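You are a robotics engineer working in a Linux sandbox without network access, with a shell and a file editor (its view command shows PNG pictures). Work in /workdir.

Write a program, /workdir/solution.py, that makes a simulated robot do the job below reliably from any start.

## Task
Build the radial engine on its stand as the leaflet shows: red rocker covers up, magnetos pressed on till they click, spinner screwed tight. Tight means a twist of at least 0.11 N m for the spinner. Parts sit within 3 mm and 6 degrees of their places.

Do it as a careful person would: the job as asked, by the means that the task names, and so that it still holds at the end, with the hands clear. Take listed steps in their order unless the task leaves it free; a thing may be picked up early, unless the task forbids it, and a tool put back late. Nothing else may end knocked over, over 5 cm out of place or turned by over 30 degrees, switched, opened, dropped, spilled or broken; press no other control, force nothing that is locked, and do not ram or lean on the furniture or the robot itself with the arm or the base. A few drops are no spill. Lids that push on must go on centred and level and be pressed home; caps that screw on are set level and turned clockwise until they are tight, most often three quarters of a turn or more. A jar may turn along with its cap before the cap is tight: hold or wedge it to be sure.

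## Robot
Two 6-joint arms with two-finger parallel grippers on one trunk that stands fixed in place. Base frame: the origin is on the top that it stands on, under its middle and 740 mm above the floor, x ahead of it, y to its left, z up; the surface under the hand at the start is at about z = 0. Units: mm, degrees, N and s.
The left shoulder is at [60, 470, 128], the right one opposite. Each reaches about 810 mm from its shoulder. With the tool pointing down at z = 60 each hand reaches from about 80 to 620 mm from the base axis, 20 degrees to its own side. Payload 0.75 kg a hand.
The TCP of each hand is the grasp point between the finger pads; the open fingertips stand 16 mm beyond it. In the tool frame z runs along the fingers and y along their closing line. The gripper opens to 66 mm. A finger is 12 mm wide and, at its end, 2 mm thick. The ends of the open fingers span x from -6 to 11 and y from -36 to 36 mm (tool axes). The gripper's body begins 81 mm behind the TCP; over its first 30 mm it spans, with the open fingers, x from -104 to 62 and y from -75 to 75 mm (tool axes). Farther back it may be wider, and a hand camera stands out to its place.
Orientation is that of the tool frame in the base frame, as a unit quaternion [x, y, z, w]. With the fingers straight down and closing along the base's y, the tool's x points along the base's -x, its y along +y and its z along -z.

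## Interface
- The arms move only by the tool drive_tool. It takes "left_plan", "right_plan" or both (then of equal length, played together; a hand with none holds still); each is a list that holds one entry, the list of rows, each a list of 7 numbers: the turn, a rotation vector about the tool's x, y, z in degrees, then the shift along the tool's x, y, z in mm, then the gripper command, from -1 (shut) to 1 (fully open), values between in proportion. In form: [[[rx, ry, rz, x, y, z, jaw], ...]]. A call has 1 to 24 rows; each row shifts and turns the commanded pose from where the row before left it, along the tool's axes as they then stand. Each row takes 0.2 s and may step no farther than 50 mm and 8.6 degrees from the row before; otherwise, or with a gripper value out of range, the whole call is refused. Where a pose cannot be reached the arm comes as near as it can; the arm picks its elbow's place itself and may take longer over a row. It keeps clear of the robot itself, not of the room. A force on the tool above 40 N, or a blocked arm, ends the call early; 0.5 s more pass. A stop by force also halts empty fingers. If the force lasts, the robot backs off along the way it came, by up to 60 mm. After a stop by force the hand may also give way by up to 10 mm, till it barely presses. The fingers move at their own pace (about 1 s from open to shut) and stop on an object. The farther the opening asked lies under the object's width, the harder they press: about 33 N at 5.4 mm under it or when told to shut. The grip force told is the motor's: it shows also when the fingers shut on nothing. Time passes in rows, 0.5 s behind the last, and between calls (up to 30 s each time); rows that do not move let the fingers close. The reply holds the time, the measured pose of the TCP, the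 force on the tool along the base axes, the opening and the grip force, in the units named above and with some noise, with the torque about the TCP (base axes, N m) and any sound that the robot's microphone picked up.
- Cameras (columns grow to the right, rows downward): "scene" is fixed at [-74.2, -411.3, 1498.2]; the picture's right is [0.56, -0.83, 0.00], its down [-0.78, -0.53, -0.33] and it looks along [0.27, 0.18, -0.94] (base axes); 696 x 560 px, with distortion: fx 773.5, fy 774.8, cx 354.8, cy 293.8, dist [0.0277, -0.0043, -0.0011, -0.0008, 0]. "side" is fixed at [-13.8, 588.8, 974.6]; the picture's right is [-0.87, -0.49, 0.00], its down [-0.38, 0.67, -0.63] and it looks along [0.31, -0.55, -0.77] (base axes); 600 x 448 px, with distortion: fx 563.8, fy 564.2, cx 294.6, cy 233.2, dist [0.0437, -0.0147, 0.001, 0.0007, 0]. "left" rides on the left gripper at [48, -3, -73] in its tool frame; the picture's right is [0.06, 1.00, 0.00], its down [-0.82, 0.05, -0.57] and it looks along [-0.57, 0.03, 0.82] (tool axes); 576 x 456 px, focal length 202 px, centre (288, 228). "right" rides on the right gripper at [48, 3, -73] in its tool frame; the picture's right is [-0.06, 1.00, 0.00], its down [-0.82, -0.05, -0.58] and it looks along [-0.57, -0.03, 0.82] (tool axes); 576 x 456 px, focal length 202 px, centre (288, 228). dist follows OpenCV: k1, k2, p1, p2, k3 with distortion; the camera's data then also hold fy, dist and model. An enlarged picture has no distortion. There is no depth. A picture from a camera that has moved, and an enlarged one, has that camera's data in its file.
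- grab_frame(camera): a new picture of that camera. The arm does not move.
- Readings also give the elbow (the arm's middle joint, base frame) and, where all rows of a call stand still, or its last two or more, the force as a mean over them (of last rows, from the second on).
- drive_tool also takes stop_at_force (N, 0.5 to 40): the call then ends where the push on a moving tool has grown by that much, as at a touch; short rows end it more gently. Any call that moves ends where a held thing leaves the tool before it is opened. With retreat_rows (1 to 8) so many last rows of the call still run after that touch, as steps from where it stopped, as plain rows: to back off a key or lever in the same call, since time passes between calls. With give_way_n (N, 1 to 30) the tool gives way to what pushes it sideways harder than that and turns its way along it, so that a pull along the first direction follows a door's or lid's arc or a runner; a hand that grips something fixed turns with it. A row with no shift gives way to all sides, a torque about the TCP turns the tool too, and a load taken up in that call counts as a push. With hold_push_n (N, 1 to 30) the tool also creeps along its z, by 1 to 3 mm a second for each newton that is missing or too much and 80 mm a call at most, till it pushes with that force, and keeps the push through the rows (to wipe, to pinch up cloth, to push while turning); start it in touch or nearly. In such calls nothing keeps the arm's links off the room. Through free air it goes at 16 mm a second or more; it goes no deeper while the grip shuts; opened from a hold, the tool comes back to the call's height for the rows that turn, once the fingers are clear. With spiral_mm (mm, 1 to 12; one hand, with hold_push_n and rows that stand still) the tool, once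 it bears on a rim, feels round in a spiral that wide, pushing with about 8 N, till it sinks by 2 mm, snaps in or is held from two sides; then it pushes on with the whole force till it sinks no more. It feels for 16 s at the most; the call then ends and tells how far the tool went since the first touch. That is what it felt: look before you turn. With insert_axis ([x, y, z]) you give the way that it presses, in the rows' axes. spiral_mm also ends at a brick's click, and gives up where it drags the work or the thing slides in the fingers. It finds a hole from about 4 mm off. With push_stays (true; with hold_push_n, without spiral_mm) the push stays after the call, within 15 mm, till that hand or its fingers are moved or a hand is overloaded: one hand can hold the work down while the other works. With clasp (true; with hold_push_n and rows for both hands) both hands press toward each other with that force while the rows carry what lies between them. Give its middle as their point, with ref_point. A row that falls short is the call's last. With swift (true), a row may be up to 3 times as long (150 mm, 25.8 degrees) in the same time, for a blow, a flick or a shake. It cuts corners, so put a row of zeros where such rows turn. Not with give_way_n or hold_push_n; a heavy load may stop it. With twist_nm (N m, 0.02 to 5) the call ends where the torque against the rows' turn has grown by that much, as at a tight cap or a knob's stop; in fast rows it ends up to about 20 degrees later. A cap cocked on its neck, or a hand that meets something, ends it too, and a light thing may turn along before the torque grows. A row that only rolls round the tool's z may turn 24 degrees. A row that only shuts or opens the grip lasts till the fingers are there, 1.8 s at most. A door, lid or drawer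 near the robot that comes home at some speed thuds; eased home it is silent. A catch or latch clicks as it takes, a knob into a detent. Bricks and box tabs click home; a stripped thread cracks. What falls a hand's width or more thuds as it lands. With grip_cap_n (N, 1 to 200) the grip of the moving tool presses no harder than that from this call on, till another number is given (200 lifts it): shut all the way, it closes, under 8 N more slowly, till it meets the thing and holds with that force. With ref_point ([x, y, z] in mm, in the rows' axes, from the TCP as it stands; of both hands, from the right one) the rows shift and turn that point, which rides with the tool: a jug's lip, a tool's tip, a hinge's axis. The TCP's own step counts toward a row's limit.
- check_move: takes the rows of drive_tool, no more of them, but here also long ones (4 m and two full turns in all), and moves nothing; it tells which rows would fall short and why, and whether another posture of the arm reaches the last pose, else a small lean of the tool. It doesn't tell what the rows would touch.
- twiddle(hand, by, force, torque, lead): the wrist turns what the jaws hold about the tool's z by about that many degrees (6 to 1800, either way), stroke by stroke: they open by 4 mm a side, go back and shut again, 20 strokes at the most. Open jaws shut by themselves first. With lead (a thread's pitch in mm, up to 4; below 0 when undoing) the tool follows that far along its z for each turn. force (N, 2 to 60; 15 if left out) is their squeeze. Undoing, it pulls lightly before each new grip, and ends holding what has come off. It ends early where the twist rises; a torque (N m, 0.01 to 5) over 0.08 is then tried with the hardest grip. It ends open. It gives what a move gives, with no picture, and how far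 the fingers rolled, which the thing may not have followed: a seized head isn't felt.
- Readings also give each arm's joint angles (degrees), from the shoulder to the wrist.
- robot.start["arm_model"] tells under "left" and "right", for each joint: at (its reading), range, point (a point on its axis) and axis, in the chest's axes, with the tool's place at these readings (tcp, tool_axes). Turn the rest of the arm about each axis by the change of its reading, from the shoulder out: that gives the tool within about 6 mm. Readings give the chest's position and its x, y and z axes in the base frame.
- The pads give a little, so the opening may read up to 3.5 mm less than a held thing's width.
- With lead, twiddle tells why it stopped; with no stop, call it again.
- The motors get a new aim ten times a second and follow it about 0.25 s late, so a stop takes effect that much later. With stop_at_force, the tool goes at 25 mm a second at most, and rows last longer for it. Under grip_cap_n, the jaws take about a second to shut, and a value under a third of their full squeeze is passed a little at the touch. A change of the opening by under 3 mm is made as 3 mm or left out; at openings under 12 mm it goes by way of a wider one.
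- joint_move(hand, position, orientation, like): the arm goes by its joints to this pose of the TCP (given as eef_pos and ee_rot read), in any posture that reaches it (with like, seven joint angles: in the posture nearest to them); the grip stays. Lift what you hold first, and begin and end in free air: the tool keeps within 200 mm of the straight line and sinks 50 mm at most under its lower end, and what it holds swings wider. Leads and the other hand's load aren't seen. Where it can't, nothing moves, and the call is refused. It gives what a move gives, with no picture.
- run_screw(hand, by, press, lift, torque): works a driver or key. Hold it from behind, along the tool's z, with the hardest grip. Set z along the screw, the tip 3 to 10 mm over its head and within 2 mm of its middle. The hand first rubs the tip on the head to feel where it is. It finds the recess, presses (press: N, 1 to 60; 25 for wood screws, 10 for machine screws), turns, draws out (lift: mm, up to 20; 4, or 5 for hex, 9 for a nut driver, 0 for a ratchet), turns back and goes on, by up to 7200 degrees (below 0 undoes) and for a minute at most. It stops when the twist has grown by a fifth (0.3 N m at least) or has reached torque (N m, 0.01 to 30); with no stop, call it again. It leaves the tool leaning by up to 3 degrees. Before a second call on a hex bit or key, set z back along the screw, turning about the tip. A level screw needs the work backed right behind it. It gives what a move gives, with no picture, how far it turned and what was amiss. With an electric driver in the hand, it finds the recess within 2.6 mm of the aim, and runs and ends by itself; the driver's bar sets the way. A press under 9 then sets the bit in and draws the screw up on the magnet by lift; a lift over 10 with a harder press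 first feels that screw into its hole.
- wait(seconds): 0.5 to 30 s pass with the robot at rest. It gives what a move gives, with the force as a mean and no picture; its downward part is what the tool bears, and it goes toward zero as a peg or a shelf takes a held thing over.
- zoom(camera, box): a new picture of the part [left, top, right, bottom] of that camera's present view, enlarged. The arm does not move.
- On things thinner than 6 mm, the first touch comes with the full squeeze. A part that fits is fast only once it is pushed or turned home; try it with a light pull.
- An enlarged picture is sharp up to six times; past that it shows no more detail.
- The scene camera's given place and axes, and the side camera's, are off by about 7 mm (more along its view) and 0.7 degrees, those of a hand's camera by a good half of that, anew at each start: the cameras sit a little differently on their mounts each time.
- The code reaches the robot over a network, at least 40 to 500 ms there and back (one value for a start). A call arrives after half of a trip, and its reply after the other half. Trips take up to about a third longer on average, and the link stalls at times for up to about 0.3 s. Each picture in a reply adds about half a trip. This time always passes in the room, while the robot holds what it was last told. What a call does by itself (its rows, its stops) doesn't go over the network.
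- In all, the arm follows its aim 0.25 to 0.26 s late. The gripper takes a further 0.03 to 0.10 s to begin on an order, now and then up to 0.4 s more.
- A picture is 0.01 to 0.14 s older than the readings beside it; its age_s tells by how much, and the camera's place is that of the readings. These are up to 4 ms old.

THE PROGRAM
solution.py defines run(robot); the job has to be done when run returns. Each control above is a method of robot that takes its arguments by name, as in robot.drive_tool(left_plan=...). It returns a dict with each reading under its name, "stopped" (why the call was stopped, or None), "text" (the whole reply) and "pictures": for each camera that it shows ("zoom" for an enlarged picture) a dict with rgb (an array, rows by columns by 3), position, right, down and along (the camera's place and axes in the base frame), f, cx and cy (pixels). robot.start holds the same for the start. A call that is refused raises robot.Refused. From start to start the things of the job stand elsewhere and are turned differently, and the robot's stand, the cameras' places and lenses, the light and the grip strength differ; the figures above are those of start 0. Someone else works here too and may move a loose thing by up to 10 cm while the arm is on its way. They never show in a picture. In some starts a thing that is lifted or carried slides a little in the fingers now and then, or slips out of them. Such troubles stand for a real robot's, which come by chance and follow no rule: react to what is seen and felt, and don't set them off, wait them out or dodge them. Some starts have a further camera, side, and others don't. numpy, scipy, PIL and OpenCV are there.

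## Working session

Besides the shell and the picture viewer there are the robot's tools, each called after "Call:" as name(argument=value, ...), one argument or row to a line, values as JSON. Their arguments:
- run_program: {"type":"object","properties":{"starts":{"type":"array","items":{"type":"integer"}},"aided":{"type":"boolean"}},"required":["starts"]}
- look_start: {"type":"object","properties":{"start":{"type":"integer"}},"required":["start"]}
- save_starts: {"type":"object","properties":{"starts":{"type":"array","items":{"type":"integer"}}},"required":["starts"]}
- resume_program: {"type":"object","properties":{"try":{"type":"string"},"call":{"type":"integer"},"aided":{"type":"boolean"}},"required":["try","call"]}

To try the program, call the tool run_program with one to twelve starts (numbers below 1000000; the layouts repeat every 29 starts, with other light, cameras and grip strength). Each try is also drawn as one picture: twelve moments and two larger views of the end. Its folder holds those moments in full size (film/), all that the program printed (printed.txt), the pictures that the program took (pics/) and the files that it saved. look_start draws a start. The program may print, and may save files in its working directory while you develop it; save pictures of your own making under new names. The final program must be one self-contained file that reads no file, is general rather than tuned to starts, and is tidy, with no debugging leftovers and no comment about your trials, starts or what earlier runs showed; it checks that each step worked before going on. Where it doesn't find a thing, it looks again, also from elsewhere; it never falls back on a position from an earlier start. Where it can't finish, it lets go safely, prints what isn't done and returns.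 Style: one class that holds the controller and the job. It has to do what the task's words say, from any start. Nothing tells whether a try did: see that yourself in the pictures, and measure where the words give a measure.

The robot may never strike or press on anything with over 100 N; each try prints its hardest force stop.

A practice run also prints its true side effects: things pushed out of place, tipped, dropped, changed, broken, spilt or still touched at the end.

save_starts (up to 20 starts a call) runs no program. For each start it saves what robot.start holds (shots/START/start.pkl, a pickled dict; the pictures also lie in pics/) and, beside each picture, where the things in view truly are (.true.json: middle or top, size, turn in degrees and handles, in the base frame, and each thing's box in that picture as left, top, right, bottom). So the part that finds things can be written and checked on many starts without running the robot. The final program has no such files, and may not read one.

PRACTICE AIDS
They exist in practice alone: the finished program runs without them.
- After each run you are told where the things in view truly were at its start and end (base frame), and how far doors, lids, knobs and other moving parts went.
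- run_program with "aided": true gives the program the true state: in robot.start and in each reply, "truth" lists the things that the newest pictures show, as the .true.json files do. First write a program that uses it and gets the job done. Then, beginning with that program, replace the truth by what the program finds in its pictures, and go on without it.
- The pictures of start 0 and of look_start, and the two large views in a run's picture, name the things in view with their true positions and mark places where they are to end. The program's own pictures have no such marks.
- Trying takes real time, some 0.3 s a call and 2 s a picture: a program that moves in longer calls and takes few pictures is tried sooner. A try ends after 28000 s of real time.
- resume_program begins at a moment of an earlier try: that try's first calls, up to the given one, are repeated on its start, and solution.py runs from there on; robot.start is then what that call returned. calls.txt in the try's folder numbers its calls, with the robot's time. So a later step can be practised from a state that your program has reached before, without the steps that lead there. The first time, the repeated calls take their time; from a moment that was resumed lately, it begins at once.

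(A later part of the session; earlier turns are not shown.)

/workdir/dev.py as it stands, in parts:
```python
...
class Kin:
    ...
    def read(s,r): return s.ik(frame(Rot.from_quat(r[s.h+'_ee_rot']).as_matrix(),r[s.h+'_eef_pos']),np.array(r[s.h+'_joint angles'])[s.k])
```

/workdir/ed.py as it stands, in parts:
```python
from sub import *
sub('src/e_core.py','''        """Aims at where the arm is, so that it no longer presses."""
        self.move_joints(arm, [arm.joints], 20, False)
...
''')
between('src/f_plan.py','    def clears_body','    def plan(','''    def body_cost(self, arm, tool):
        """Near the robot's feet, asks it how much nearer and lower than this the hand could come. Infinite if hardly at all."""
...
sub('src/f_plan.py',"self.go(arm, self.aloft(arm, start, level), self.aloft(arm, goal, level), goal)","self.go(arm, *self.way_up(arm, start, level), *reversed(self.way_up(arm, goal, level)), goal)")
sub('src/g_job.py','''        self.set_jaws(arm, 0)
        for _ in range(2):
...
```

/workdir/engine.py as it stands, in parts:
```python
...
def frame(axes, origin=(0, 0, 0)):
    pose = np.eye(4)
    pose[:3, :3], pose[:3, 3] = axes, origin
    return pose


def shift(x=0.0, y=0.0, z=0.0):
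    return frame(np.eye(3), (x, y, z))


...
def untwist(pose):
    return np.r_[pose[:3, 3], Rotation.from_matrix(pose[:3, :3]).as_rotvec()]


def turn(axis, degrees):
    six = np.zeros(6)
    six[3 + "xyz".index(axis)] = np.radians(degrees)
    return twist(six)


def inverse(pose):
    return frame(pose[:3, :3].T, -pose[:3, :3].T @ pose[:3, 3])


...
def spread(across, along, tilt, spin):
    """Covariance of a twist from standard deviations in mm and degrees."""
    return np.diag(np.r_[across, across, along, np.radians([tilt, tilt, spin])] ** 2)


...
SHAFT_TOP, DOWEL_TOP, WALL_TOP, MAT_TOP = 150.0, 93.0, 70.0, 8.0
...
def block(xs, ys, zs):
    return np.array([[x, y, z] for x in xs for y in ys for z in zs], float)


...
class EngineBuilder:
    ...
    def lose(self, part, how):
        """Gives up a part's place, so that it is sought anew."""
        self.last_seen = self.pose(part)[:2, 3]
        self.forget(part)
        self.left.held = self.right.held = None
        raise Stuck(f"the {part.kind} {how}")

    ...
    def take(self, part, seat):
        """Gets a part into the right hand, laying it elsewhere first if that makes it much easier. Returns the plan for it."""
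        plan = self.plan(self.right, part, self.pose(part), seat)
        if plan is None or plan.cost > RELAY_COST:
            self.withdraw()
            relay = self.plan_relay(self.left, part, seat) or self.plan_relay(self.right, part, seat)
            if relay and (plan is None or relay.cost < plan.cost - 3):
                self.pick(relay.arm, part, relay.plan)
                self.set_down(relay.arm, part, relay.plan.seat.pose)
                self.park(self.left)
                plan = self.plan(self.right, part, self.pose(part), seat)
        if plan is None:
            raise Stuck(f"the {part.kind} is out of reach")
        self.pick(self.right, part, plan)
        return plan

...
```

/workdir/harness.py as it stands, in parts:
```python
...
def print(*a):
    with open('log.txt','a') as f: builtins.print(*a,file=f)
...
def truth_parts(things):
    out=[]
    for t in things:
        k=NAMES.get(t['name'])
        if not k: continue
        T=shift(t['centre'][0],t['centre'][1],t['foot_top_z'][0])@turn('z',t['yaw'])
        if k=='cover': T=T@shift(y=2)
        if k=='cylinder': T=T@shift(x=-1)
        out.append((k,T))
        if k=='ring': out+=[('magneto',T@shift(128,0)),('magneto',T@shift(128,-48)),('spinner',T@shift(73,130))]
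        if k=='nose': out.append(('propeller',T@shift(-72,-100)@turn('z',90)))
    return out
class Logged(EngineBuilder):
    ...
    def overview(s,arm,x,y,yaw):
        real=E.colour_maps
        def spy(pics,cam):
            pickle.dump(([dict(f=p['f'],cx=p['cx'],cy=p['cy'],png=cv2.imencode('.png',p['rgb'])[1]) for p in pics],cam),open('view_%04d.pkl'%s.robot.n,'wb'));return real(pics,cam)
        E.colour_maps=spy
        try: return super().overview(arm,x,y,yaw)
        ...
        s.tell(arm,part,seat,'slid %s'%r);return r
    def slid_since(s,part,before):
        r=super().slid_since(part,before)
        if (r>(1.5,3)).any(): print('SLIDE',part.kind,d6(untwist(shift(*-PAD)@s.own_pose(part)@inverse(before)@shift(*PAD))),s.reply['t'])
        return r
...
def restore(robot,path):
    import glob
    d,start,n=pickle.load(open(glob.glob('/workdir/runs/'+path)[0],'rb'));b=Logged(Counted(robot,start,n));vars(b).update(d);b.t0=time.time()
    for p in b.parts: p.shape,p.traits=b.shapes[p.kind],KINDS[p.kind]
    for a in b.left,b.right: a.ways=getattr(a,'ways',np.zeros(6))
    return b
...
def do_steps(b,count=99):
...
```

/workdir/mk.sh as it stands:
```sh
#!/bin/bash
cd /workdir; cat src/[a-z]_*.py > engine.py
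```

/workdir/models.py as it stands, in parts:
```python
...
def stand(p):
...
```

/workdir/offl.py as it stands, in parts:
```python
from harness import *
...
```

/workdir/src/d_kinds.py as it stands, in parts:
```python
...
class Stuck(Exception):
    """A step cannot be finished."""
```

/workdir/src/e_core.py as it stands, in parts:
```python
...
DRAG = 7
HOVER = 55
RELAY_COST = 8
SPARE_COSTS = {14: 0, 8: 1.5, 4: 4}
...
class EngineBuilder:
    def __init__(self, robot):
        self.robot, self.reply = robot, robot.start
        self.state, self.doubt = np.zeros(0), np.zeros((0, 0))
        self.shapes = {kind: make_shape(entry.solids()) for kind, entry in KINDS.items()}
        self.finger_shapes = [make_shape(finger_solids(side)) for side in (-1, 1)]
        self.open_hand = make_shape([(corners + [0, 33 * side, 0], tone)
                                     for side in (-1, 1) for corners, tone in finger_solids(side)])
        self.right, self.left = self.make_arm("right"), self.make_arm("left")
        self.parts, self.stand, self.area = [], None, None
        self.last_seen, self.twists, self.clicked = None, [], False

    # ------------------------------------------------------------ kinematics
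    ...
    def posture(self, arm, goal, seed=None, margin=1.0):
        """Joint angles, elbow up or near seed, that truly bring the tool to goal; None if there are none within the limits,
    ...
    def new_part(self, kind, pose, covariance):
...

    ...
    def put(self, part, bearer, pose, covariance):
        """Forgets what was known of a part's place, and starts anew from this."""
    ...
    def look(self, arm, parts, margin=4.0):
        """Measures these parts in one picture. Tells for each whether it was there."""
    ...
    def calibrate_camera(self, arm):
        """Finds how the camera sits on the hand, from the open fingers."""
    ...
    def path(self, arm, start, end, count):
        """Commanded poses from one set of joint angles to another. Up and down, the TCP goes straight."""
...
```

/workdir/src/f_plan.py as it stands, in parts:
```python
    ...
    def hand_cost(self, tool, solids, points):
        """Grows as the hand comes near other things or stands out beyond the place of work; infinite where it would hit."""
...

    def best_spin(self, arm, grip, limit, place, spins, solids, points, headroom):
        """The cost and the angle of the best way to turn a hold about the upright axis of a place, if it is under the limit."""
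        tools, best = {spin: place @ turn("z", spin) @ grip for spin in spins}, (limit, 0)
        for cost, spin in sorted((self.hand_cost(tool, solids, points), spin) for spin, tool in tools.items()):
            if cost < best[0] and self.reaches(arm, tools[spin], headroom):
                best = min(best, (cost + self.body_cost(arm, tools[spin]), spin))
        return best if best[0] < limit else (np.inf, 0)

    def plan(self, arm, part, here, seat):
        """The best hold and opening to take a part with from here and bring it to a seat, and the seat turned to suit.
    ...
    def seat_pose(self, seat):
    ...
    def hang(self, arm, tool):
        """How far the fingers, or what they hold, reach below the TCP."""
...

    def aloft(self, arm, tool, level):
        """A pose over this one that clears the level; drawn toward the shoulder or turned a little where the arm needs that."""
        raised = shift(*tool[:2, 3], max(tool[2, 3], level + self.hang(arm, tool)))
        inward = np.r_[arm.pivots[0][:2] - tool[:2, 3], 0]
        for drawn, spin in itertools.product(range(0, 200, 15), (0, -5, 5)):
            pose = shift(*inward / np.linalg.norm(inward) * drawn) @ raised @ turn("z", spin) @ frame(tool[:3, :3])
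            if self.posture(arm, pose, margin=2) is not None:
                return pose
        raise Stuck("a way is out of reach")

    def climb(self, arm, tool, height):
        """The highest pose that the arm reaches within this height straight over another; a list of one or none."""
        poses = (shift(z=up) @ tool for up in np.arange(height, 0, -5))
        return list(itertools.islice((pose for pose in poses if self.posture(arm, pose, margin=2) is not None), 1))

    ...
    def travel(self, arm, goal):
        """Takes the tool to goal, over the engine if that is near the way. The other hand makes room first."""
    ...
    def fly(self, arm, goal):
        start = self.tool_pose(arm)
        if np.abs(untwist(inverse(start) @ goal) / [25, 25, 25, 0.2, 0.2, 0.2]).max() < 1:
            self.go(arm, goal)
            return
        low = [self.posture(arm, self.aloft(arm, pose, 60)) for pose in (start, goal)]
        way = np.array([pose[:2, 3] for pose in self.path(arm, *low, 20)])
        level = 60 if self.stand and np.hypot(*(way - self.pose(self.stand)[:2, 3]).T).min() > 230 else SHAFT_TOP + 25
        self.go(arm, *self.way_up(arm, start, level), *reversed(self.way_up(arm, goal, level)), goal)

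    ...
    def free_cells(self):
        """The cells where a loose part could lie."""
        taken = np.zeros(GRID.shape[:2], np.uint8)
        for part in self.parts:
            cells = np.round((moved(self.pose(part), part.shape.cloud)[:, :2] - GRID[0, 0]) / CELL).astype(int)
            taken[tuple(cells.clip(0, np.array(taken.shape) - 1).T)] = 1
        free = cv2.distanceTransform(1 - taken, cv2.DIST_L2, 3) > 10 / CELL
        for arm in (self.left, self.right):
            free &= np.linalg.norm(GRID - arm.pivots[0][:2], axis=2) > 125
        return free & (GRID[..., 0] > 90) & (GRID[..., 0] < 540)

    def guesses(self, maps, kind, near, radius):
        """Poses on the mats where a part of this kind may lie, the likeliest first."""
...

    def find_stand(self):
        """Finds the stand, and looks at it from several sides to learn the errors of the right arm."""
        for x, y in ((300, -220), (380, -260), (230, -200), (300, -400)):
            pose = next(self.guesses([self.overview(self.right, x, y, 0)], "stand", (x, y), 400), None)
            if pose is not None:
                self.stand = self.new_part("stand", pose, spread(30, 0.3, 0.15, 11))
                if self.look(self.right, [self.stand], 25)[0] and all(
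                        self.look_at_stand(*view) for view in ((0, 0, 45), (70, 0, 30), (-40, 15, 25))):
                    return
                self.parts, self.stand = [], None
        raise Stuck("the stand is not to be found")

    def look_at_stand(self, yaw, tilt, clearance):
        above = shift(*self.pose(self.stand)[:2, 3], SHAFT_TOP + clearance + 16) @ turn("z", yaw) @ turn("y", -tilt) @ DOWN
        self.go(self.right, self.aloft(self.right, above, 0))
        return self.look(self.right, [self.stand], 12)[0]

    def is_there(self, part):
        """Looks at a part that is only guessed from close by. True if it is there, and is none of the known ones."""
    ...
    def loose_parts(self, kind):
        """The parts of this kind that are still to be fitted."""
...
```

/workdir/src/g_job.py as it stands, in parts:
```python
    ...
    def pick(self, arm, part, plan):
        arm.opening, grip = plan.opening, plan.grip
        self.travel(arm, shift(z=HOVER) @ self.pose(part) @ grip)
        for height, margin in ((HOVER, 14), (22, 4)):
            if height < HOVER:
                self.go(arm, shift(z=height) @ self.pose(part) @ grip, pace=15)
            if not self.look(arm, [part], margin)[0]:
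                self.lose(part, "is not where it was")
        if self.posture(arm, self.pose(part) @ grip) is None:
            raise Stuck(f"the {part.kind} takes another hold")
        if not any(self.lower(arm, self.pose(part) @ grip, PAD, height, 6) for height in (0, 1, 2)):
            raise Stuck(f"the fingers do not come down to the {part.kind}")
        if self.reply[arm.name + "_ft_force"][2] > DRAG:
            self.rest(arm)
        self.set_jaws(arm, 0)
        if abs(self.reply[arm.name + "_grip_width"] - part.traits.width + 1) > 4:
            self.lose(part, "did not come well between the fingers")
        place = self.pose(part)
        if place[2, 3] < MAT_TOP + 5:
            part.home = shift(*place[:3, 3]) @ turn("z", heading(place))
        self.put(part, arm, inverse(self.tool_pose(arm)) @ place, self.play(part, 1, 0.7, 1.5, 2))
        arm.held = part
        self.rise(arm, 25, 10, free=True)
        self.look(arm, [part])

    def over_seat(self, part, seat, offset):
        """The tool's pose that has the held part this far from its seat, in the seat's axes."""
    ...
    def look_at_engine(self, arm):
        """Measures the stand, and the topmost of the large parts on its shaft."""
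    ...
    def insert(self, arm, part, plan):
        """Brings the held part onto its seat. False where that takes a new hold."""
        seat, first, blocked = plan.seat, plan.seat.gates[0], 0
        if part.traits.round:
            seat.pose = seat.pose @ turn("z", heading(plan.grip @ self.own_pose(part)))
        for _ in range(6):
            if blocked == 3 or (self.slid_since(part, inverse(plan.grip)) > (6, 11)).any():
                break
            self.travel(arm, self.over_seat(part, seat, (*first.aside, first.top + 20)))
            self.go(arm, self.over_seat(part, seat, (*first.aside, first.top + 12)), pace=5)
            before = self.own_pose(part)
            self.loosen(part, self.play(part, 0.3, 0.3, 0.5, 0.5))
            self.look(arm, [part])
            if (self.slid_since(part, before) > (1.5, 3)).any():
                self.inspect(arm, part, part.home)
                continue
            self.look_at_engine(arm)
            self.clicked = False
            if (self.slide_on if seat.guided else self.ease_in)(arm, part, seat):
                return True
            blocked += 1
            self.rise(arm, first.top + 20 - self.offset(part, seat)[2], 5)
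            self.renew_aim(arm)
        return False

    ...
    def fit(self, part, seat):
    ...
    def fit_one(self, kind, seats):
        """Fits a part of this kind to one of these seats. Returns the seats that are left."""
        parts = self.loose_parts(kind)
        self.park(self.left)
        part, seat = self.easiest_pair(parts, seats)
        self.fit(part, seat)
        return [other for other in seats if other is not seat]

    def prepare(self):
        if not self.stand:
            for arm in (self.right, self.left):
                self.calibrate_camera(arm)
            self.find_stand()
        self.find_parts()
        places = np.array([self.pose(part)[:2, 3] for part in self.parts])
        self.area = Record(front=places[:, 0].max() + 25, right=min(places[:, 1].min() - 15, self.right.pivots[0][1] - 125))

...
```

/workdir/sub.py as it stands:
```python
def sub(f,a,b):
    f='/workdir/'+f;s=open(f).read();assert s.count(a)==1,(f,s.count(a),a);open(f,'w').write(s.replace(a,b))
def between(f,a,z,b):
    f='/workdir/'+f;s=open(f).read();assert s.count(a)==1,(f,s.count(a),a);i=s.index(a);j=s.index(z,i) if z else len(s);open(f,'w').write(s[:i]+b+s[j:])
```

```bash
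cd /workdir; python - <<'E'
import glob,re,collections,numpy as np
D=collections.defaultdict(list)
for f in sorted(glob.glob('runs/03[125]*/log.txt')):
    kind='';L=open(f).read().split('\n');phase='';G={}
    for l in L:
        if l.startswith('STEP'): kind=l.split()[2];phase='before'
        if l.startswith('slid'): phase='after'
        m=re.match(r'  \[\d+\] t=([\d.]+) (stand|cover fitted|nose fitted|propeller fitted) +score (-?[\d.]+)',l)
        if m and kind:
            g=G.setdefault((kind,phase,m[1]),{});g[m[2]]=max(g.get(m[2],-1),float(m[3]))
    for (kind,phase,t),g in G.items():
        if 'stand' in g or phase=='before': D[kind,phase].append((g.get('stand',-1),max(g.values())))
for k,v in D.items(): v=np.array(v);print(k,len(v),'stand min/5%/med',np.percentile(v[:,0],(0,5,50)).round(2),'best',np.percentile(v[:,1],(0,5,50)).round(2))
E
grep -c "stand  not in view" runs/035*/log.txt
```

```text
('ring', 'before') 27 stand min/5%/med [0.28 0.3  0.34] best [0.28 0.3  0.34]
('ring', 'after') 27 stand min/5%/med [0.28 0.28 0.32] best [0.28 0.28 0.32]
('drum', 'before') 27 stand min/5%/med [0.28 0.28 0.33] best [0.28 0.28 0.33]
('drum', 'after') 27 stand min/5%/med [0.26 0.27 0.31] best [0.26 0.27 0.31]
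('cylinder', 'before') 186 stand min/5%/med [0.19 0.23 0.27] best [0.19 0.23 0.27]
('cylinder', 'after') 191 stand min/5%/med [0.2  0.23 0.28] best [0.2  0.23 0.28]
('cover', 'before') 25 stand min/5%/med [0.25 0.26 0.31] best [0.25 0.26 0.31]
('cover', 'after') 26 stand min/5%/med [0.14 0.15 0.18] best [0.26 0.28 0.32]
('magneto', 'before') 50 stand min/5%/med [0.21 0.22 0.28] best [0.23 0.26 0.31]
('magneto', 'after') 50 stand min/5%/med [0.2  0.22 0.29] best [0.2  0.27 0.31]
('planet', 'before') 76 stand min/5%/med [0.17 0.21 0.28] best [0.25 0.28 0.34]
('planet', 'after') 81 stand min/5%/med [0.2  0.21 0.29] best [0.23 0.26 0.33]
('sun', 'before') 25 stand min/5%/med [0.16 0.17 0.28] best [0.24 0.27 0.38]
('sun', 'after') 26 stand min/5%/med [0.18 0.18 0.27] best [0.25 0.25 0.35]
('nose', 'before') 25 stand min/5%/med [0.12 0.2  0.39] best [0.22 0.24 0.41]
('nose', 'after') 29 stand min/5%/med [0.16 0.18 0.3 ] best [0.27 0.29 0.34]
('propeller', 'before') 26 stand min/5%/med [0.2  0.23 0.28] best [0.24 0.25 0.29]
('propeller', 'after') 25 stand min/5%/med [0.22 0.23 0.27] best [0.3  0.35 0.46]
('spinner', 'before') 25 stand min/5%/med [0.16 0.19 0.24] best [0.2  0.21 0.29]
('spinner', 'after') 225 stand min/5%/med [0.12 0.17 0.24] best [0.19 0.24 0.36]
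runs/035_start47/log.txt:0
runs/035_start49/log.txt:0
runs/035_start50/log.txt:0
runs/035_start52/log.txt:0
runs/035_start54/log.txt:0
runs/035_start55/log.txt:0
runs/035_start57/log.txt:0
runs/035_start58/log.txt:0
runs/035_start59/log.txt:0
runs/035_start60/log.txt:0
```

```bash
cd /workdir; python - <<'E'
from sub import *
between('src/f_plan.py','    def aloft(self','    def climb','''    def aloft(self, arm, tool, level):
        """A pose over this one that clears the level; nearer to the shoulder, farther or turned where the arm needs that."""
        raised = shift(*tool[:2, 3], max(tool[2, 3], level + self.hang(arm, tool)))
        inward = np.r_[arm.pivots[0][:2] - tool[:2, 3], 0]
        for drawn, spin in itertools.product(sorted(range(-90, 200, 15), key=abs), (0, -5, 5)):
            pose = shift(*inward / np.linalg.norm(inward) * drawn) @ raised @ turn("z", spin) @ frame(tool[:3, :3])
            if self.posture(arm, pose, margin=2) is not None:
                return pose
        raise Stuck("a way is out of reach")

''')
sub('src/f_plan.py','''        level = 60 if self.stand and np.hypot(*(way - self.pose(self.stand)[:2, 3]).T).min() > 230 else SHAFT_TOP + 25
''','''        level = LOW if self.stand_found and np.hypot(*(way - self.pose(self.stand)[:2, 3]).T).min() > 230 else HIGH
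''')
sub('src/f_plan.py','self.aloft(arm, pose, 60)','self.aloft(arm, pose, LOW)')
sub('src/e_core.py','HOVER = 55\n','HOVER, LOW, HIGH = 55, 60, SHAFT_TOP + 25\n')
sub('src/e_core.py','''        self.parts, self.stand, self.area = [], None, None
        self.last_seen, self.twists, self.clicked = None, [], False
''','''        self.parts, self.stand, self.stand_found, self.area = [], None, False, None
        self.last_seen, self.tried, self.twists, self.clicked = None, [], [], False
''')
sub('src/f_plan.py','''        for part in self.parts:
            cells''','''        for part in self.parts if self.stand_found else []:
            cells''')
between('src/f_plan.py','    def find_stand','    def look_at_stand','''    def find_stand(self):
        """Finds the stand by its colours or, if it was moved during the work, round its last place.
        Looks at it from several sides, which also shows the errors of the right arm."""
        steps = sorted(block([-70, 0, 70], [-70, 0, 70], [0]), key=np.linalg.norm)
        around = [shift(*step) @ self.pose(self.stand) for step in steps] if self.area else []
        for x, y in ((300, -220), (380, -260), (230, -200), (300, -400)):
            maps = [self.overview(self.right, x, y, 0)]
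            self.stand = self.stand or self.new_part("stand", shift(), np.zeros((6, 6)))
            for pose in around or itertools.islice(self.guesses(maps, "stand", (x, y), 400), 1):
                self.put(self.stand, None, pose, spread(30, 0.3, 0.15, 11))
                if self.look(self.right, [self.stand], 25)[0]:
                    self.stand_found = all(self.look_at_stand(*view) for view in ((0, 0, 45), (70, 0, 30), (-40, 15, 25)))
                    break
            if self.stand_found:
                return
        raise Stuck("the stand is not to be found")

''')
sub('src/f_plan.py','''    def best_spin(self''','''    def setback_cost(self, tool):
        """Grows once more than one attempt at this step has failed with the tool much like this."""
        alike = sum(np.exp(-((untwist(inverse(other) @ tool) / [40, 40, 40, 0.35, 0.35, 0.35]) ** 2).sum()) for other in self.tried)
        return 2 * max(0, alike - 1)

    def best_spin(self''')
sub('src/f_plan.py','''        for cost, spin in sorted((self.hand_cost(tool, solids, points), spin) for spin, tool in tools.items()):
''','''        costs = {spin: self.hand_cost(tool, solids, points) + self.setback_cost(tool) for spin, tool in tools.items()}
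        for spin, cost in sorted(costs.items(), key=lambda entry: entry[1]):
''')
sub('src/g_job.py','''        arm.opening, grip = plan.opening, plan.grip
''','''        arm.opening, grip = plan.opening, plan.grip
        self.tried += [self.pose(part) @ grip, self.seat_pose(plan.seat) @ grip]
''')
sub('src/g_job.py','''    def slid_since(''','''    def check_engine(self, arm):
        self.stand_found = self.look_at_engine(arm)
        if not self.stand_found:
            raise Stuck("the stand is not where it was")

    def slid_since(''')
sub('src/g_job.py','''            self.travel(arm, self.over_seat(part, seat, (*first.aside, first.top + 20)))
''','''            if not blocked:
                self.travel(arm, self.aloft(arm, self.over_seat(part, seat, (*first.aside, first.top + 20)), HIGH))
                self.check_engine(arm)
            self.travel(arm, self.over_seat(part, seat, (*first.aside, first.top + 20)))
''')
sub('src/g_job.py','''                continue
            self.look_at_engine(arm)
''','''                continue
            self.check_engine(arm)
''')
sub('src/g_job.py','''        parts = self.loose_parts(kind)
''','''        if not self.stand_found:
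            self.find_stand()
        parts = self.loose_parts(kind)
''')
sub('src/g_job.py','''        self.fit(part, seat)
        return''','''        self.fit(part, seat)
        self.tried = []
        return''')
sub('src/g_job.py','''                self.calibrate_camera(arm)
            self.find_stand()
''','''                self.calibrate_camera(arm)
        if not self.stand_found:
            self.find_stand()
''')
sub('harness.py',"vars(b).update(d);b.t0=time.time()","vars(b).update({'stand_found':True,**d});b.t0=time.time()")
sub('offl.py',"vars(b).update(d)","vars(b).update({'stand_found':True,**d})")
E
./mk.sh; python t28.py | tail -4; grep -n "checkpoint" runs/035_start49/log.txt | head -20
cat > solution.py <<'E'
import sys; sys.path.insert(0,'/workdir')
from harness import *
def run(robot):
    b=restore(robot,'035_start49/cp_5.pkl')
    for aside in ((-70,60),(35,-35),(20,95)):
        b.stand.anchor=shift(*aside)@turn('z',0)@b.stand.anchor@turn('z',4);do_steps(b,1)
E
```

```text
start 60 [ 391.18 -522.69  185.06]
start 175 [ 391.18 -522.69  191.3 ]
goal 60 [ 220.15 -376.37   84.28]
goal 175 [ 246.05 -361.24  199.28]
69:== checkpoint start call 65 t 95.8 real 108
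115:== checkpoint 0 call 103 t 139.7 real 153
162:== checkpoint 1 call 143 t 198.9 real 207
214:== checkpoint 2 call 204 t 261.2 real 266
262:== checkpoint 3 call 252 t 321.1 real 324
309:== checkpoint 4 call 296 t 371.4 real 371
357:== checkpoint 5 call 341 t 428.9 real 427
407:== checkpoint 6 call 382 t 484.1 real 478
457:== checkpoint 7 call 423 t 539.5 real 532
512:== checkpoint 8 call 467 t 596.4 real 595
573:== checkpoint 9 call 517 t 654.7 real 661
615:== checkpoint 10 call 646 t 725.2 real 730
658:== checkpoint 11 call 685 t 775.2 real 786
701:== checkpoint 12 call 717 t 821.0 real 840
743:== checkpoint 13 call 749 t 865.8 real 888
788:== checkpoint 14 call 783 t 913.0 real 948
852:== checkpoint 15 call 832 t 978.4 real 1061
903:== checkpoint 16 call 868 t 1040.9 real 1174
980:== checkpoint 17 call 963 t 1149.7 real 1279
1102:== checkpoint 18 call 1112 t 1370.7 real 1644
```

Call:
resume_program(
  try="035_start49",
  call=341,
)

```text
start 49: the program crashed; ended at 1280 s after 2179 calls; force stops 0; side effects: none; picture: runs/036_start49/film.png
truly, at the start (base frame, mm): engine stand middle [378.0, -170.0, 75.0], turned -96.0 degrees; exhaust ring middle [256.0, -407.0, 15.0], turned -79.0 degrees; cam drum middle [256.0, -407.0, 20.0], turned -79.0 degrees; engine cylinder middle [197.0, -2.0, 24.0], turned -94.0 degrees; engine cylinder middle [204.0, 92.0, 24.0], turned -94.0 degrees; engine cylinder middle [263.0, -7.0, 24.0], turned -94.0 degrees; engine cylinder middle [270.0, 87.0, 24.0], turned -94.0 degrees; engine cylinder middle [328.0, -12.0, 24.0], turned -94.0 degrees; engine cylinder middle [335.0, 82.0, 24.0], turned -94.0 degrees; engine cylinder middle [394.0, -16.0, 24.0], turned -94.0 degrees; front crankcase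 middle [399.0, -358.0, 23.0], turned -79.0 degrees; planet gear middle [325.0, -524.0, 14.0], turned -79.0 degrees; planet gear middle [372.0, -515.0, 14.0], turned -79.0 degrees; planet gear middle [419.0, -506.0, 14.0], turned -79.0 degrees; sun gear middle [466.0, -497.0, 19.0], turned -79.0 degrees; nose case middle [413.0, 78.0, 24.0], turned -94.0 degrees
truly, at the end (base frame, mm): engine stand middle [378.0, -170.0, 75.0], turned -96.0 degrees; exhaust ring middle [378.0, -170.0, 41.0], turned -38.0 degrees; cam drum middle [378.0, -170.0, 58.0], turned -143.0 degrees; engine cylinder middle [420.0, -128.0, 64.0], turned 46.0 degrees; engine cylinder middle [410.0, -220.0, 64.0], turned -57.0 degrees; engine cylinder middle [371.0, -111.0, 64.0], turned 97.0 degrees; engine cylinder middle [328.0, -139.0, 64.0], turned 148.0 degrees; engine cylinder middle [437.0, -177.0, 64.0], turned -6.0 degrees; engine cylinder middle [359.0, -226.0, 64.0], turned -109.0 degrees; engine cylinder middle [394.0, -16.0, 24.0], turned -94.0 degrees; front crankcase middle [399.0, -358.0, 23.0], turned -79.0 degrees; planet gear middle [325.0, -524.0, 14.0], turned -79.0 degrees; planet gear middle [372.0, -515.0, 14.0], turned -79.0 degrees; planet gear middle [419.0, -506.0, 14.0], turned -79.0 degrees; sun gear middle [466.0, -497.0, 19.0], turned -79.0 degrees; nose case middle [413.0, 78.0, 24.0], turned -94.0 degrees
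Trying again: the stand is not where it was.
Trying again: the stand is not where it was.
Trying again: the cylinder is out of reach.
Trying again: the cylinder is out of reach.
Trying again: the cylinder is out of reach.
Trying again: the cylinder is out of reach.
Trying again: the cylinder is out of reach.
Trying again: the cylinder is out of reach.
Traceback (most recent call last):
  File "/workdir/engine.py", line 1527, in persist
    return step()
  File "/workdir/harness.py", line 68, in fit_one
    i=sum(p.bearer is s.stand for p in s.parts);print('STEP',i,kind);r=super().fit_one(kind,seats);save(s,str(i));return r
                                                                       ~~~~~~~~~~~~~~~^^^^^^^^^^^^
  File "/workdir/engine.py", line 1540, in fit_one
    self.fit(part, seat)
    ~~~~~~~~^^^^^^^^^^^^
  File "/workdir/engine.py", line 1503, in fit
    plan = self.take(part, seat)
  File "/workdir/engine.py", line 1326, in take
    raise Stuck(f"the {part.kind} is out of reach")
engine.Stuck: the cylinder is out of reach

The above exception was the direct cause of the following exception:

Traceback (most recent call last):
  File "solution.py", line 6, in run
    b.stand.anchor=shift(*aside)@turn('z',0)@b.stand.anchor@turn('z',4);do_steps(b,1)
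                                                                        ~~~~~~~~^^^^^
  File "/workdir/harness.py", line 149, in do_steps
    seats=b.persist(functools.partial(b.fit_one,k,seats),7);count-=1
  File "/workdir/engine.py", line 1530, in persist
    raise Stuck(str(mishap)) from mishap
engine.Stuck: the cylinder is out of reach
```

```bash
cd /workdir; grep -v '^   s' runs/036_start49/log.txt | grep -v "cylinder.*score\|lower to" | head -90 | cut -c1-150
```

```text
STEP 6 cylinder
PICK right cylinder [261.  89.   8.] tool z [ 0.02  0.24 -0.97] yaw 87 cost 2.6 opening 41
in hand [-0.88 -0.05 -0.76 -0.17  0.23  0.38] 26.9 32.8
  [152] t=456.5 stand  score -0.00 tw [-0.25  0.62 -0.23  0.01  0.01  0.1 ] sd [0.8 0.8 0.5 0.1 0.1 0.3] 0.3s
  [153] t=456.5 stand  score 0.05 tw [-3.13 13.65 -0.22  0.19 -0.38  4.17] sd [6.1 6.1 0.5 0.3 0.3 6. ] 0.2s
!! Trying again: the stand is not where it was.
INSPECT [-0.01 -0.02  0.09  0.09 -0.02  0.02]
STEP 6 cylinder
  [156] t=486.9 stand  score 0.07 tw [52.41 53.7  -0.03 -0.03 -0.23 22.91] sd [30.  30.   0.6  0.2  0.2 11. ] 0.4s
  [157] t=486.9 stand  score 0.13 tw [54.93 55.89 -0.71  0.61 -0.25 -0.78] sd [30.6 30.6  0.7  0.4  0.4 12.5] 0.3s
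  [158] t=490.7 stand  score 0.04 tw [ 0.33  0.17  0.28  0.   -0.09  0.12] sd [0.8 0.8 0.6 0.2 0.2 0.2] 0.2s
  [159] t=490.7 stand  score 0.27 tw [ 2.85 15.61  0.25 -0.57  0.11 -3.19] sd [6.1 6.1 0.6 0.4 0.4 6. ] 0.3s
  [160] t=494.4 stand  score 0.29 tw [ 0.53  0.03 -0.26  0.01 -0.15 -0.06] sd [0.7 0.7 0.5 0.2 0.2 0.2] 0.2s
  [161] t=494.4 stand  score 0.29 tw [ 0.55  0.02 -0.29  0.   -0.17 -0.07] sd [6.  6.  0.6 0.3 0.3 6. ] 0.3s
  [162] t=499.1 stand  score 0.26 tw [-0.31 -0.35  0.13 -0.12  0.11  0.12] sd [0.7 0.7 0.5 0.2 0.2 0.2] 0.3s
  [163] t=499.1 stand  score 0.26 tw [-0.35 -0.37  0.11 -0.14  0.13  0.18] sd [6.  6.  0.6 0.3 0.3 6. ] 0.3s
PICK right cylinder [261.  92.   8.] tool z [ 0.02  0.31 -0.95] yaw -93 cost 1.0 opening 41
in hand [ 0.58 -0.13 -2.98 -0.64  0.22 -0.21] 26.9 33.0
SLIDE cylinder [ 1.52 -0.04 -2.63 -0.54 -0.22 -0.39] 515.3
  [170] t=525.6 stand  score 0.26 tw [-0.47  0.04 -0.02  0.03 -0.08 -0.14] sd [0.7 0.8 0.5 0.2 0.1 0.3] 0.2s
  [171] t=525.6 stand  score 0.26 tw [-0.46  0.04 -0.04  0.03 -0.09 -0.14] sd [6.  6.  0.6 0.3 0.3 6. ] 0.2s
  [174] t=529.8 stand  score 0.27 tw [-0.45  0.71  0.88  0.16 -0.02  0.05] sd [0.7 0.6 0.4 0.1 0.1 0.3] 0.2s
  [175] t=529.8 stand  score 0.27 tw [-0.45  0.74  0.9   0.19 -0.02  0.06] sd [6.  6.  0.5 0.3 0.3 6. ] 0.3s
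slid True [-0.22  0.02 -0.01  0.01  0.45 -0.16] [4.5, 8.8, 2.6] 26.9 556.2
  [182] t=562.0 stand  score 0.28 tw [ 0.2  -0.17 -0.25  0.06 -0.    0.07] sd [0.6 0.6 0.4 0.1 0.1 0.3] 0.3s
  [183] t=562.0 stand  score 0.28 tw [ 0.21 -0.14 -0.26  0.08 -0.01  0.08] sd [6.  6.  0.5 0.3 0.3 6. ] 0.3s
left True [-0.48 -0.19  0.33  0.1   0.25 -0.23] [3.9, 6.5, -4.8] 33.8 562.0
== checkpoint 6 call 434 t 562.0 real 107
STEP 7 cylinder
PICK right cylinder [326.  86.   8.] tool z [ 0.02  0.31 -0.95] yaw -93 cost 1.0 opening 41
in hand [ 1.32  0.07 -2.08 -0.19  0.06  0.16] 26.9 33.4
SLIDE cylinder [ 1.91 -0.1  -1.56 -0.23 -0.06  0.09] 584.6
  [192] t=590.1 stand  score -0.01 tw [-0.65  2.06 -0.4   0.11 -0.07 -0.06] sd [0.8 0.8 0.5 0.1 0.1 0.3] 0.3s
  [193] t=590.1 stand  score 0.03 tw [-3.16 -9.66 -0.07 -0.17 -0.13 -3.74] sd [6.1 6.1 0.6 0.3 0.3 6. ] 0.3s
!! Trying again: the stand is not where it was.
INSPECT [-0.02  0.08  0.04 -0.24  0.03 -0.14]
STEP 7 cylinder
  [196] t=619.6 stand  score 0.21 tw [-29.44 -38.65   0.76   0.01   0.05  -4.12] sd [30.  30.   0.6  0.2  0.2 11. ] 0.4s
  [197] t=619.6 stand  score 0.21 tw [-29.42 -38.65   0.84   0.02   0.05  -4.13] sd [30.6 30.6  0.7  0.4  0.4 12.5] 0.4s
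  [198] t=623.5 stand  score 0.24 tw [ 0.49 -1.42  0.01 -0.12  0.05 -0.07] sd [0.8 0.8 0.5 0.2 0.1 0.2] 0.3s
  [199] t=623.5 stand  score 0.24 tw [ 0.48 -1.42  0.02 -0.12  0.07 -0.11] sd [6.  6.  0.6 0.3 0.3 6. ] 0.3s
  [200] t=627.3 stand  score 0.27 tw [ 0.05  0.14  0.47  0.04 -0.06  0.13] sd [0.7 0.7 0.5 0.1 0.1 0.2] 0.2s
  [201] t=627.3 stand  score 0.26 tw [ 0.06  0.15  0.47  0.04 -0.08  0.18] sd [6.  6.  0.6 0.3 0.3 6. ] 0.2s
  [202] t=632.2 stand  score 0.24 tw [ 0.48 -0.14 -0.41  0.05 -0.04  0.17] sd [0.6 0.6 0.5 0.1 0.1 0.1] 0.3s
  [203] t=632.2 stand  score 0.25 tw [ 0.47 -0.12 -0.43  0.05 -0.03  0.26] sd [6.  6.  0.5 0.3 0.3 6. ] 0.2s
PICK right cylinder [327.  88.   8.] tool z [ 0.02  0.31 -0.95] yaw -94 cost 1.0 opening 41
in hand [0.97 0.26 0.43 0.46 0.09 0.76] 26.9 32.9
  [210] t=655.6 stand  score 0.22 tw [ 0.09 -0.16 -0.33  0.02 -0.01  0.06] sd [0.8 0.8 0.5 0.1 0.1 0.3] 0.2s
  [211] t=655.6 stand  score 0.22 tw [ 0.09 -0.16 -0.33  0.02 -0.01  0.07] sd [6.  6.  0.6 0.3 0.3 6. ] 0.2s
  [214] t=659.6 stand  score 0.24 tw [ 0.02 -0.04 -0.05  0.14  0.08 -0.  ] sd [0.6 0.7 0.4 0.1 0.1 0.3] 0.2s
  [215] t=659.6 stand  score 0.24 tw [-0.06 -0.02 -0.05  0.16  0.16 -0.03] sd [6.  6.  0.5 0.3 0.3 6. ] 0.3s
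slid True [-0.46 -0.24  0.27 -0.08  0.31 -0.08] [1.4, 0.0, -1.0] 26.9 683.5
  [220] t=688.9 stand  score 0.24 tw [ 0.17 -0.25 -0.27  0.03  0.01  0.  ] sd [0.6 0.6 0.4 0.1 0.1 0.3] 0.2s
  [221] t=688.9 stand  score 0.25 tw [ 0.15 -0.25 -0.28  0.04  0.03  0.  ] sd [6.  6.  0.5 0.3 0.3 6. ] 0.3s
left True [-0.32  0.11  0.42 -0.34  0.02 -0.02] [6.4, 3.0, -3.7] 33.8 688.9
== checkpoint 7 call 524 t 688.9 real 206
STEP 8 cylinder
!! Trying again: the cylinder is out of reach.
STEP 8 cylinder
!! Trying again: the cylinder is out of reach.
STEP 8 cylinder
!! Trying again: the cylinder is out of reach.
STEP 8 cylinder
!! Trying again: the cylinder is out of reach.
STEP 8 cylinder
!! Trying again: the cylinder is out of reach.
STEP 8 cylinder
!! Trying again: the cylinder is out of reach.
STEP 8 cylinder
```

```bash
cd /workdir; python - <<'E'
from sub import *
sub('src/g_job.py','''        if plan is None:
            raise Stuck(f"the {part.kind} is out of reach")
''','''        if plan is None:
            self.stand_found = False
            self.lose(part, "is out of reach")
''')
between('src/f_plan.py','        steps = sorted(block([-70','    def look_at_stand','''        self.stand = self.stand or self.new_part("stand", shift(), np.zeros((6, 6)))
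        steps = sorted(block([-70, 0, 70], [-70, 0, 70], [0]), key=np.linalg.norm)
        around = [] if self.stand.home is None else [shift(*step) @ self.stand.home for step in steps]
        for x, y in ((300, -220), (380, -260), (230, -200), (300, -400)):
            maps = [self.overview(self.right, x, y, 0)]
            for pose in around or itertools.islice(self.guesses(maps, "stand", (x, y), 400), 1):
                self.put(self.stand, None, pose, spread(30, 0.3, 0.15, 11))
                if self.look(self.right, [self.stand], 25)[0]:
                    self.stand_found = all(self.look_at_stand(*view) for view in ((0, 0, 45), (70, 0, 30), (-40, 15, 25)))
                    break
            if self.stand_found:
                self.stand.home = self.pose(self.stand)
                return
        raise Stuck("the stand is not to be found")

''')
sub('harness.py',"    for a in b.left,b.right: a.ways","    if b.stand.home is None: b.stand.home=b.pose(b.stand)\n    for a in b.left,b.right: a.ways")
E
./mk.sh; awk 'length>125{print FILENAME":"FNR": "length}' src/*.py | wc -l; awk 'length>120' engine.py | wc -l; python -m pyflakes engine.py 2>&1 | head
cat > solution.py <<'E'
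import sys; sys.path.insert(0,'/workdir')
from harness import *
def run(robot):
    b=restore(robot,'035_start49/cp_13.pkl')
    for aside in ((-60,-60),(80,-30),(-25,25),(-90,0),(40,-70)):
        b.stand.anchor=shift(*aside)@b.stand.anchor@turn('z',4);b.stand.home=b.pose(b.stand);do_steps(b,1)
E
```

```text
25
53
python3.13: No module named pyflakes
```

Call:
resume_program(
  try="035_start49",
  call=749,
)

```text
start 49: the program crashed; ended at 1460 s after 406 calls; force stops 0; side effects: none; picture: runs/037_start49/film.png
truly, at the start (base frame, mm): engine stand middle [378.0, -170.0, 75.0], turned -96.0 degrees; exhaust ring middle [256.0, -407.0, 15.0], turned -79.0 degrees; cam drum middle [256.0, -407.0, 20.0], turned -79.0 degrees; engine cylinder middle [197.0, -2.0, 24.0], turned -94.0 degrees; engine cylinder middle [204.0, 92.0, 24.0], turned -94.0 degrees; engine cylinder middle [263.0, -7.0, 24.0], turned -94.0 degrees; engine cylinder middle [270.0, 87.0, 24.0], turned -94.0 degrees; engine cylinder middle [328.0, -12.0, 24.0], turned -94.0 degrees; engine cylinder middle [335.0, 82.0, 24.0], turned -94.0 degrees; engine cylinder middle [394.0, -16.0, 24.0], turned -94.0 degrees; front crankcase middle [399.0, -358.0, 23.0], turned -79.0 degrees; planet gear middle [325.0, -524.0, 14.0], turned -79.0 degrees; planet gear middle [372.0, -515.0, 14.0], turned -79.0 degrees; planet gear middle [419.0, -506.0, 14.0], turned -79.0 degrees; sun gear middle [466.0, -497.0, 19.0], turned -79.0 degrees; nose case middle [413.0, 78.0, 24.0], turned -94.0 degrees
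truly, at the end (base frame, mm): engine stand middle [378.0, -170.0, 75.0], turned -96.0 degrees; exhaust ring middle [378.0, -170.0, 41.0], turned -38.0 degrees; cam drum middle [378.0, -170.0, 58.0], turned -143.0 degrees; engine cylinder middle [420.0, -128.0, 64.0], turned 46.0 degrees; engine cylinder middle [410.0, -220.0, 64.0], turned -58.0 degrees; engine cylinder middle [371.0, -111.0, 64.0], turned 97.0 degrees; engine cylinder middle [328.0, -139.0, 64.0], turned 148.0 degrees; engine cylinder middle [437.0, -177.0, 64.0], turned -6.0 degrees; engine cylinder middle [359.0, -226.0, 64.0], turned -109.0 degrees; engine cylinder middle [322.0, -190.0, 64.0], turned -161.0 degrees; front crankcase middle [376.0, -170.0, 85.0], turned -96.0 degrees; planet gear middle [395.0, -172.0, 94.0], turned 104.0 degrees; planet gear middle [371.0, -154.0, 94.0], turned 61.0 degrees; planet gear middle [367.0, -185.0, 94.0], turned 0.0 degrees; sun gear middle [468.0, -498.0, 19.0], turned -78.0 degrees; nose case middle [413.0, 78.0, 24.0], turned -94.0 degrees
Trying again: the stand is not where it was.
Trying again: the stand is not where it was.
Trying again: the stand is not to be found.
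Trying again: the stand is not to be found.
Trying again: the stand is not to be found.
Trying again: the stand is not to be found.
Trying again: the stand is not to be found.
Traceback (most recent call last):
  File "/workdir/engine.py", line 1529, in persist
    return step()
  File "/workdir/harness.py", line 68, in fit_one
    i=sum(p.bearer is s.stand for p in s.parts);print('STEP',i,kind);r=super().fit_one(kind,seats);save(s,str(i));return r
                                                                       ~~~~~~~~~~~~~~~^^^^^^^^^^^^
  File "/workdir/engine.py", line 1538, in fit_one
    self.find_stand()
    ~~~~~~~~~~~~~~~^^
  File "/workdir/engine.py", line 1165, in find_stand
    raise Stuck("the stand is not to be found")
engine.Stuck: the stand is not to be found

The above exception was the direct cause of the following exception:

Traceback (most recent call last):
  File "solution.py", line 6, in run
    b.stand.anchor=shift(*aside)@b.stand.anchor@turn('z',4);b.stand.home=b.pose(b.stand);do_steps(b,1)
                                                                                         ~~~~~~~~^^^^^
  File "/workdir/harness.py", line 150, in do_steps
    seats=b.persist(functools.partial(b.fit_one,k,seats),7);count-=1
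  File "/workdir/engine.py", line 1532, in persist
    raise Stuck(str(mishap)) from mishap
engine.Stuck: the stand is not to be found
```

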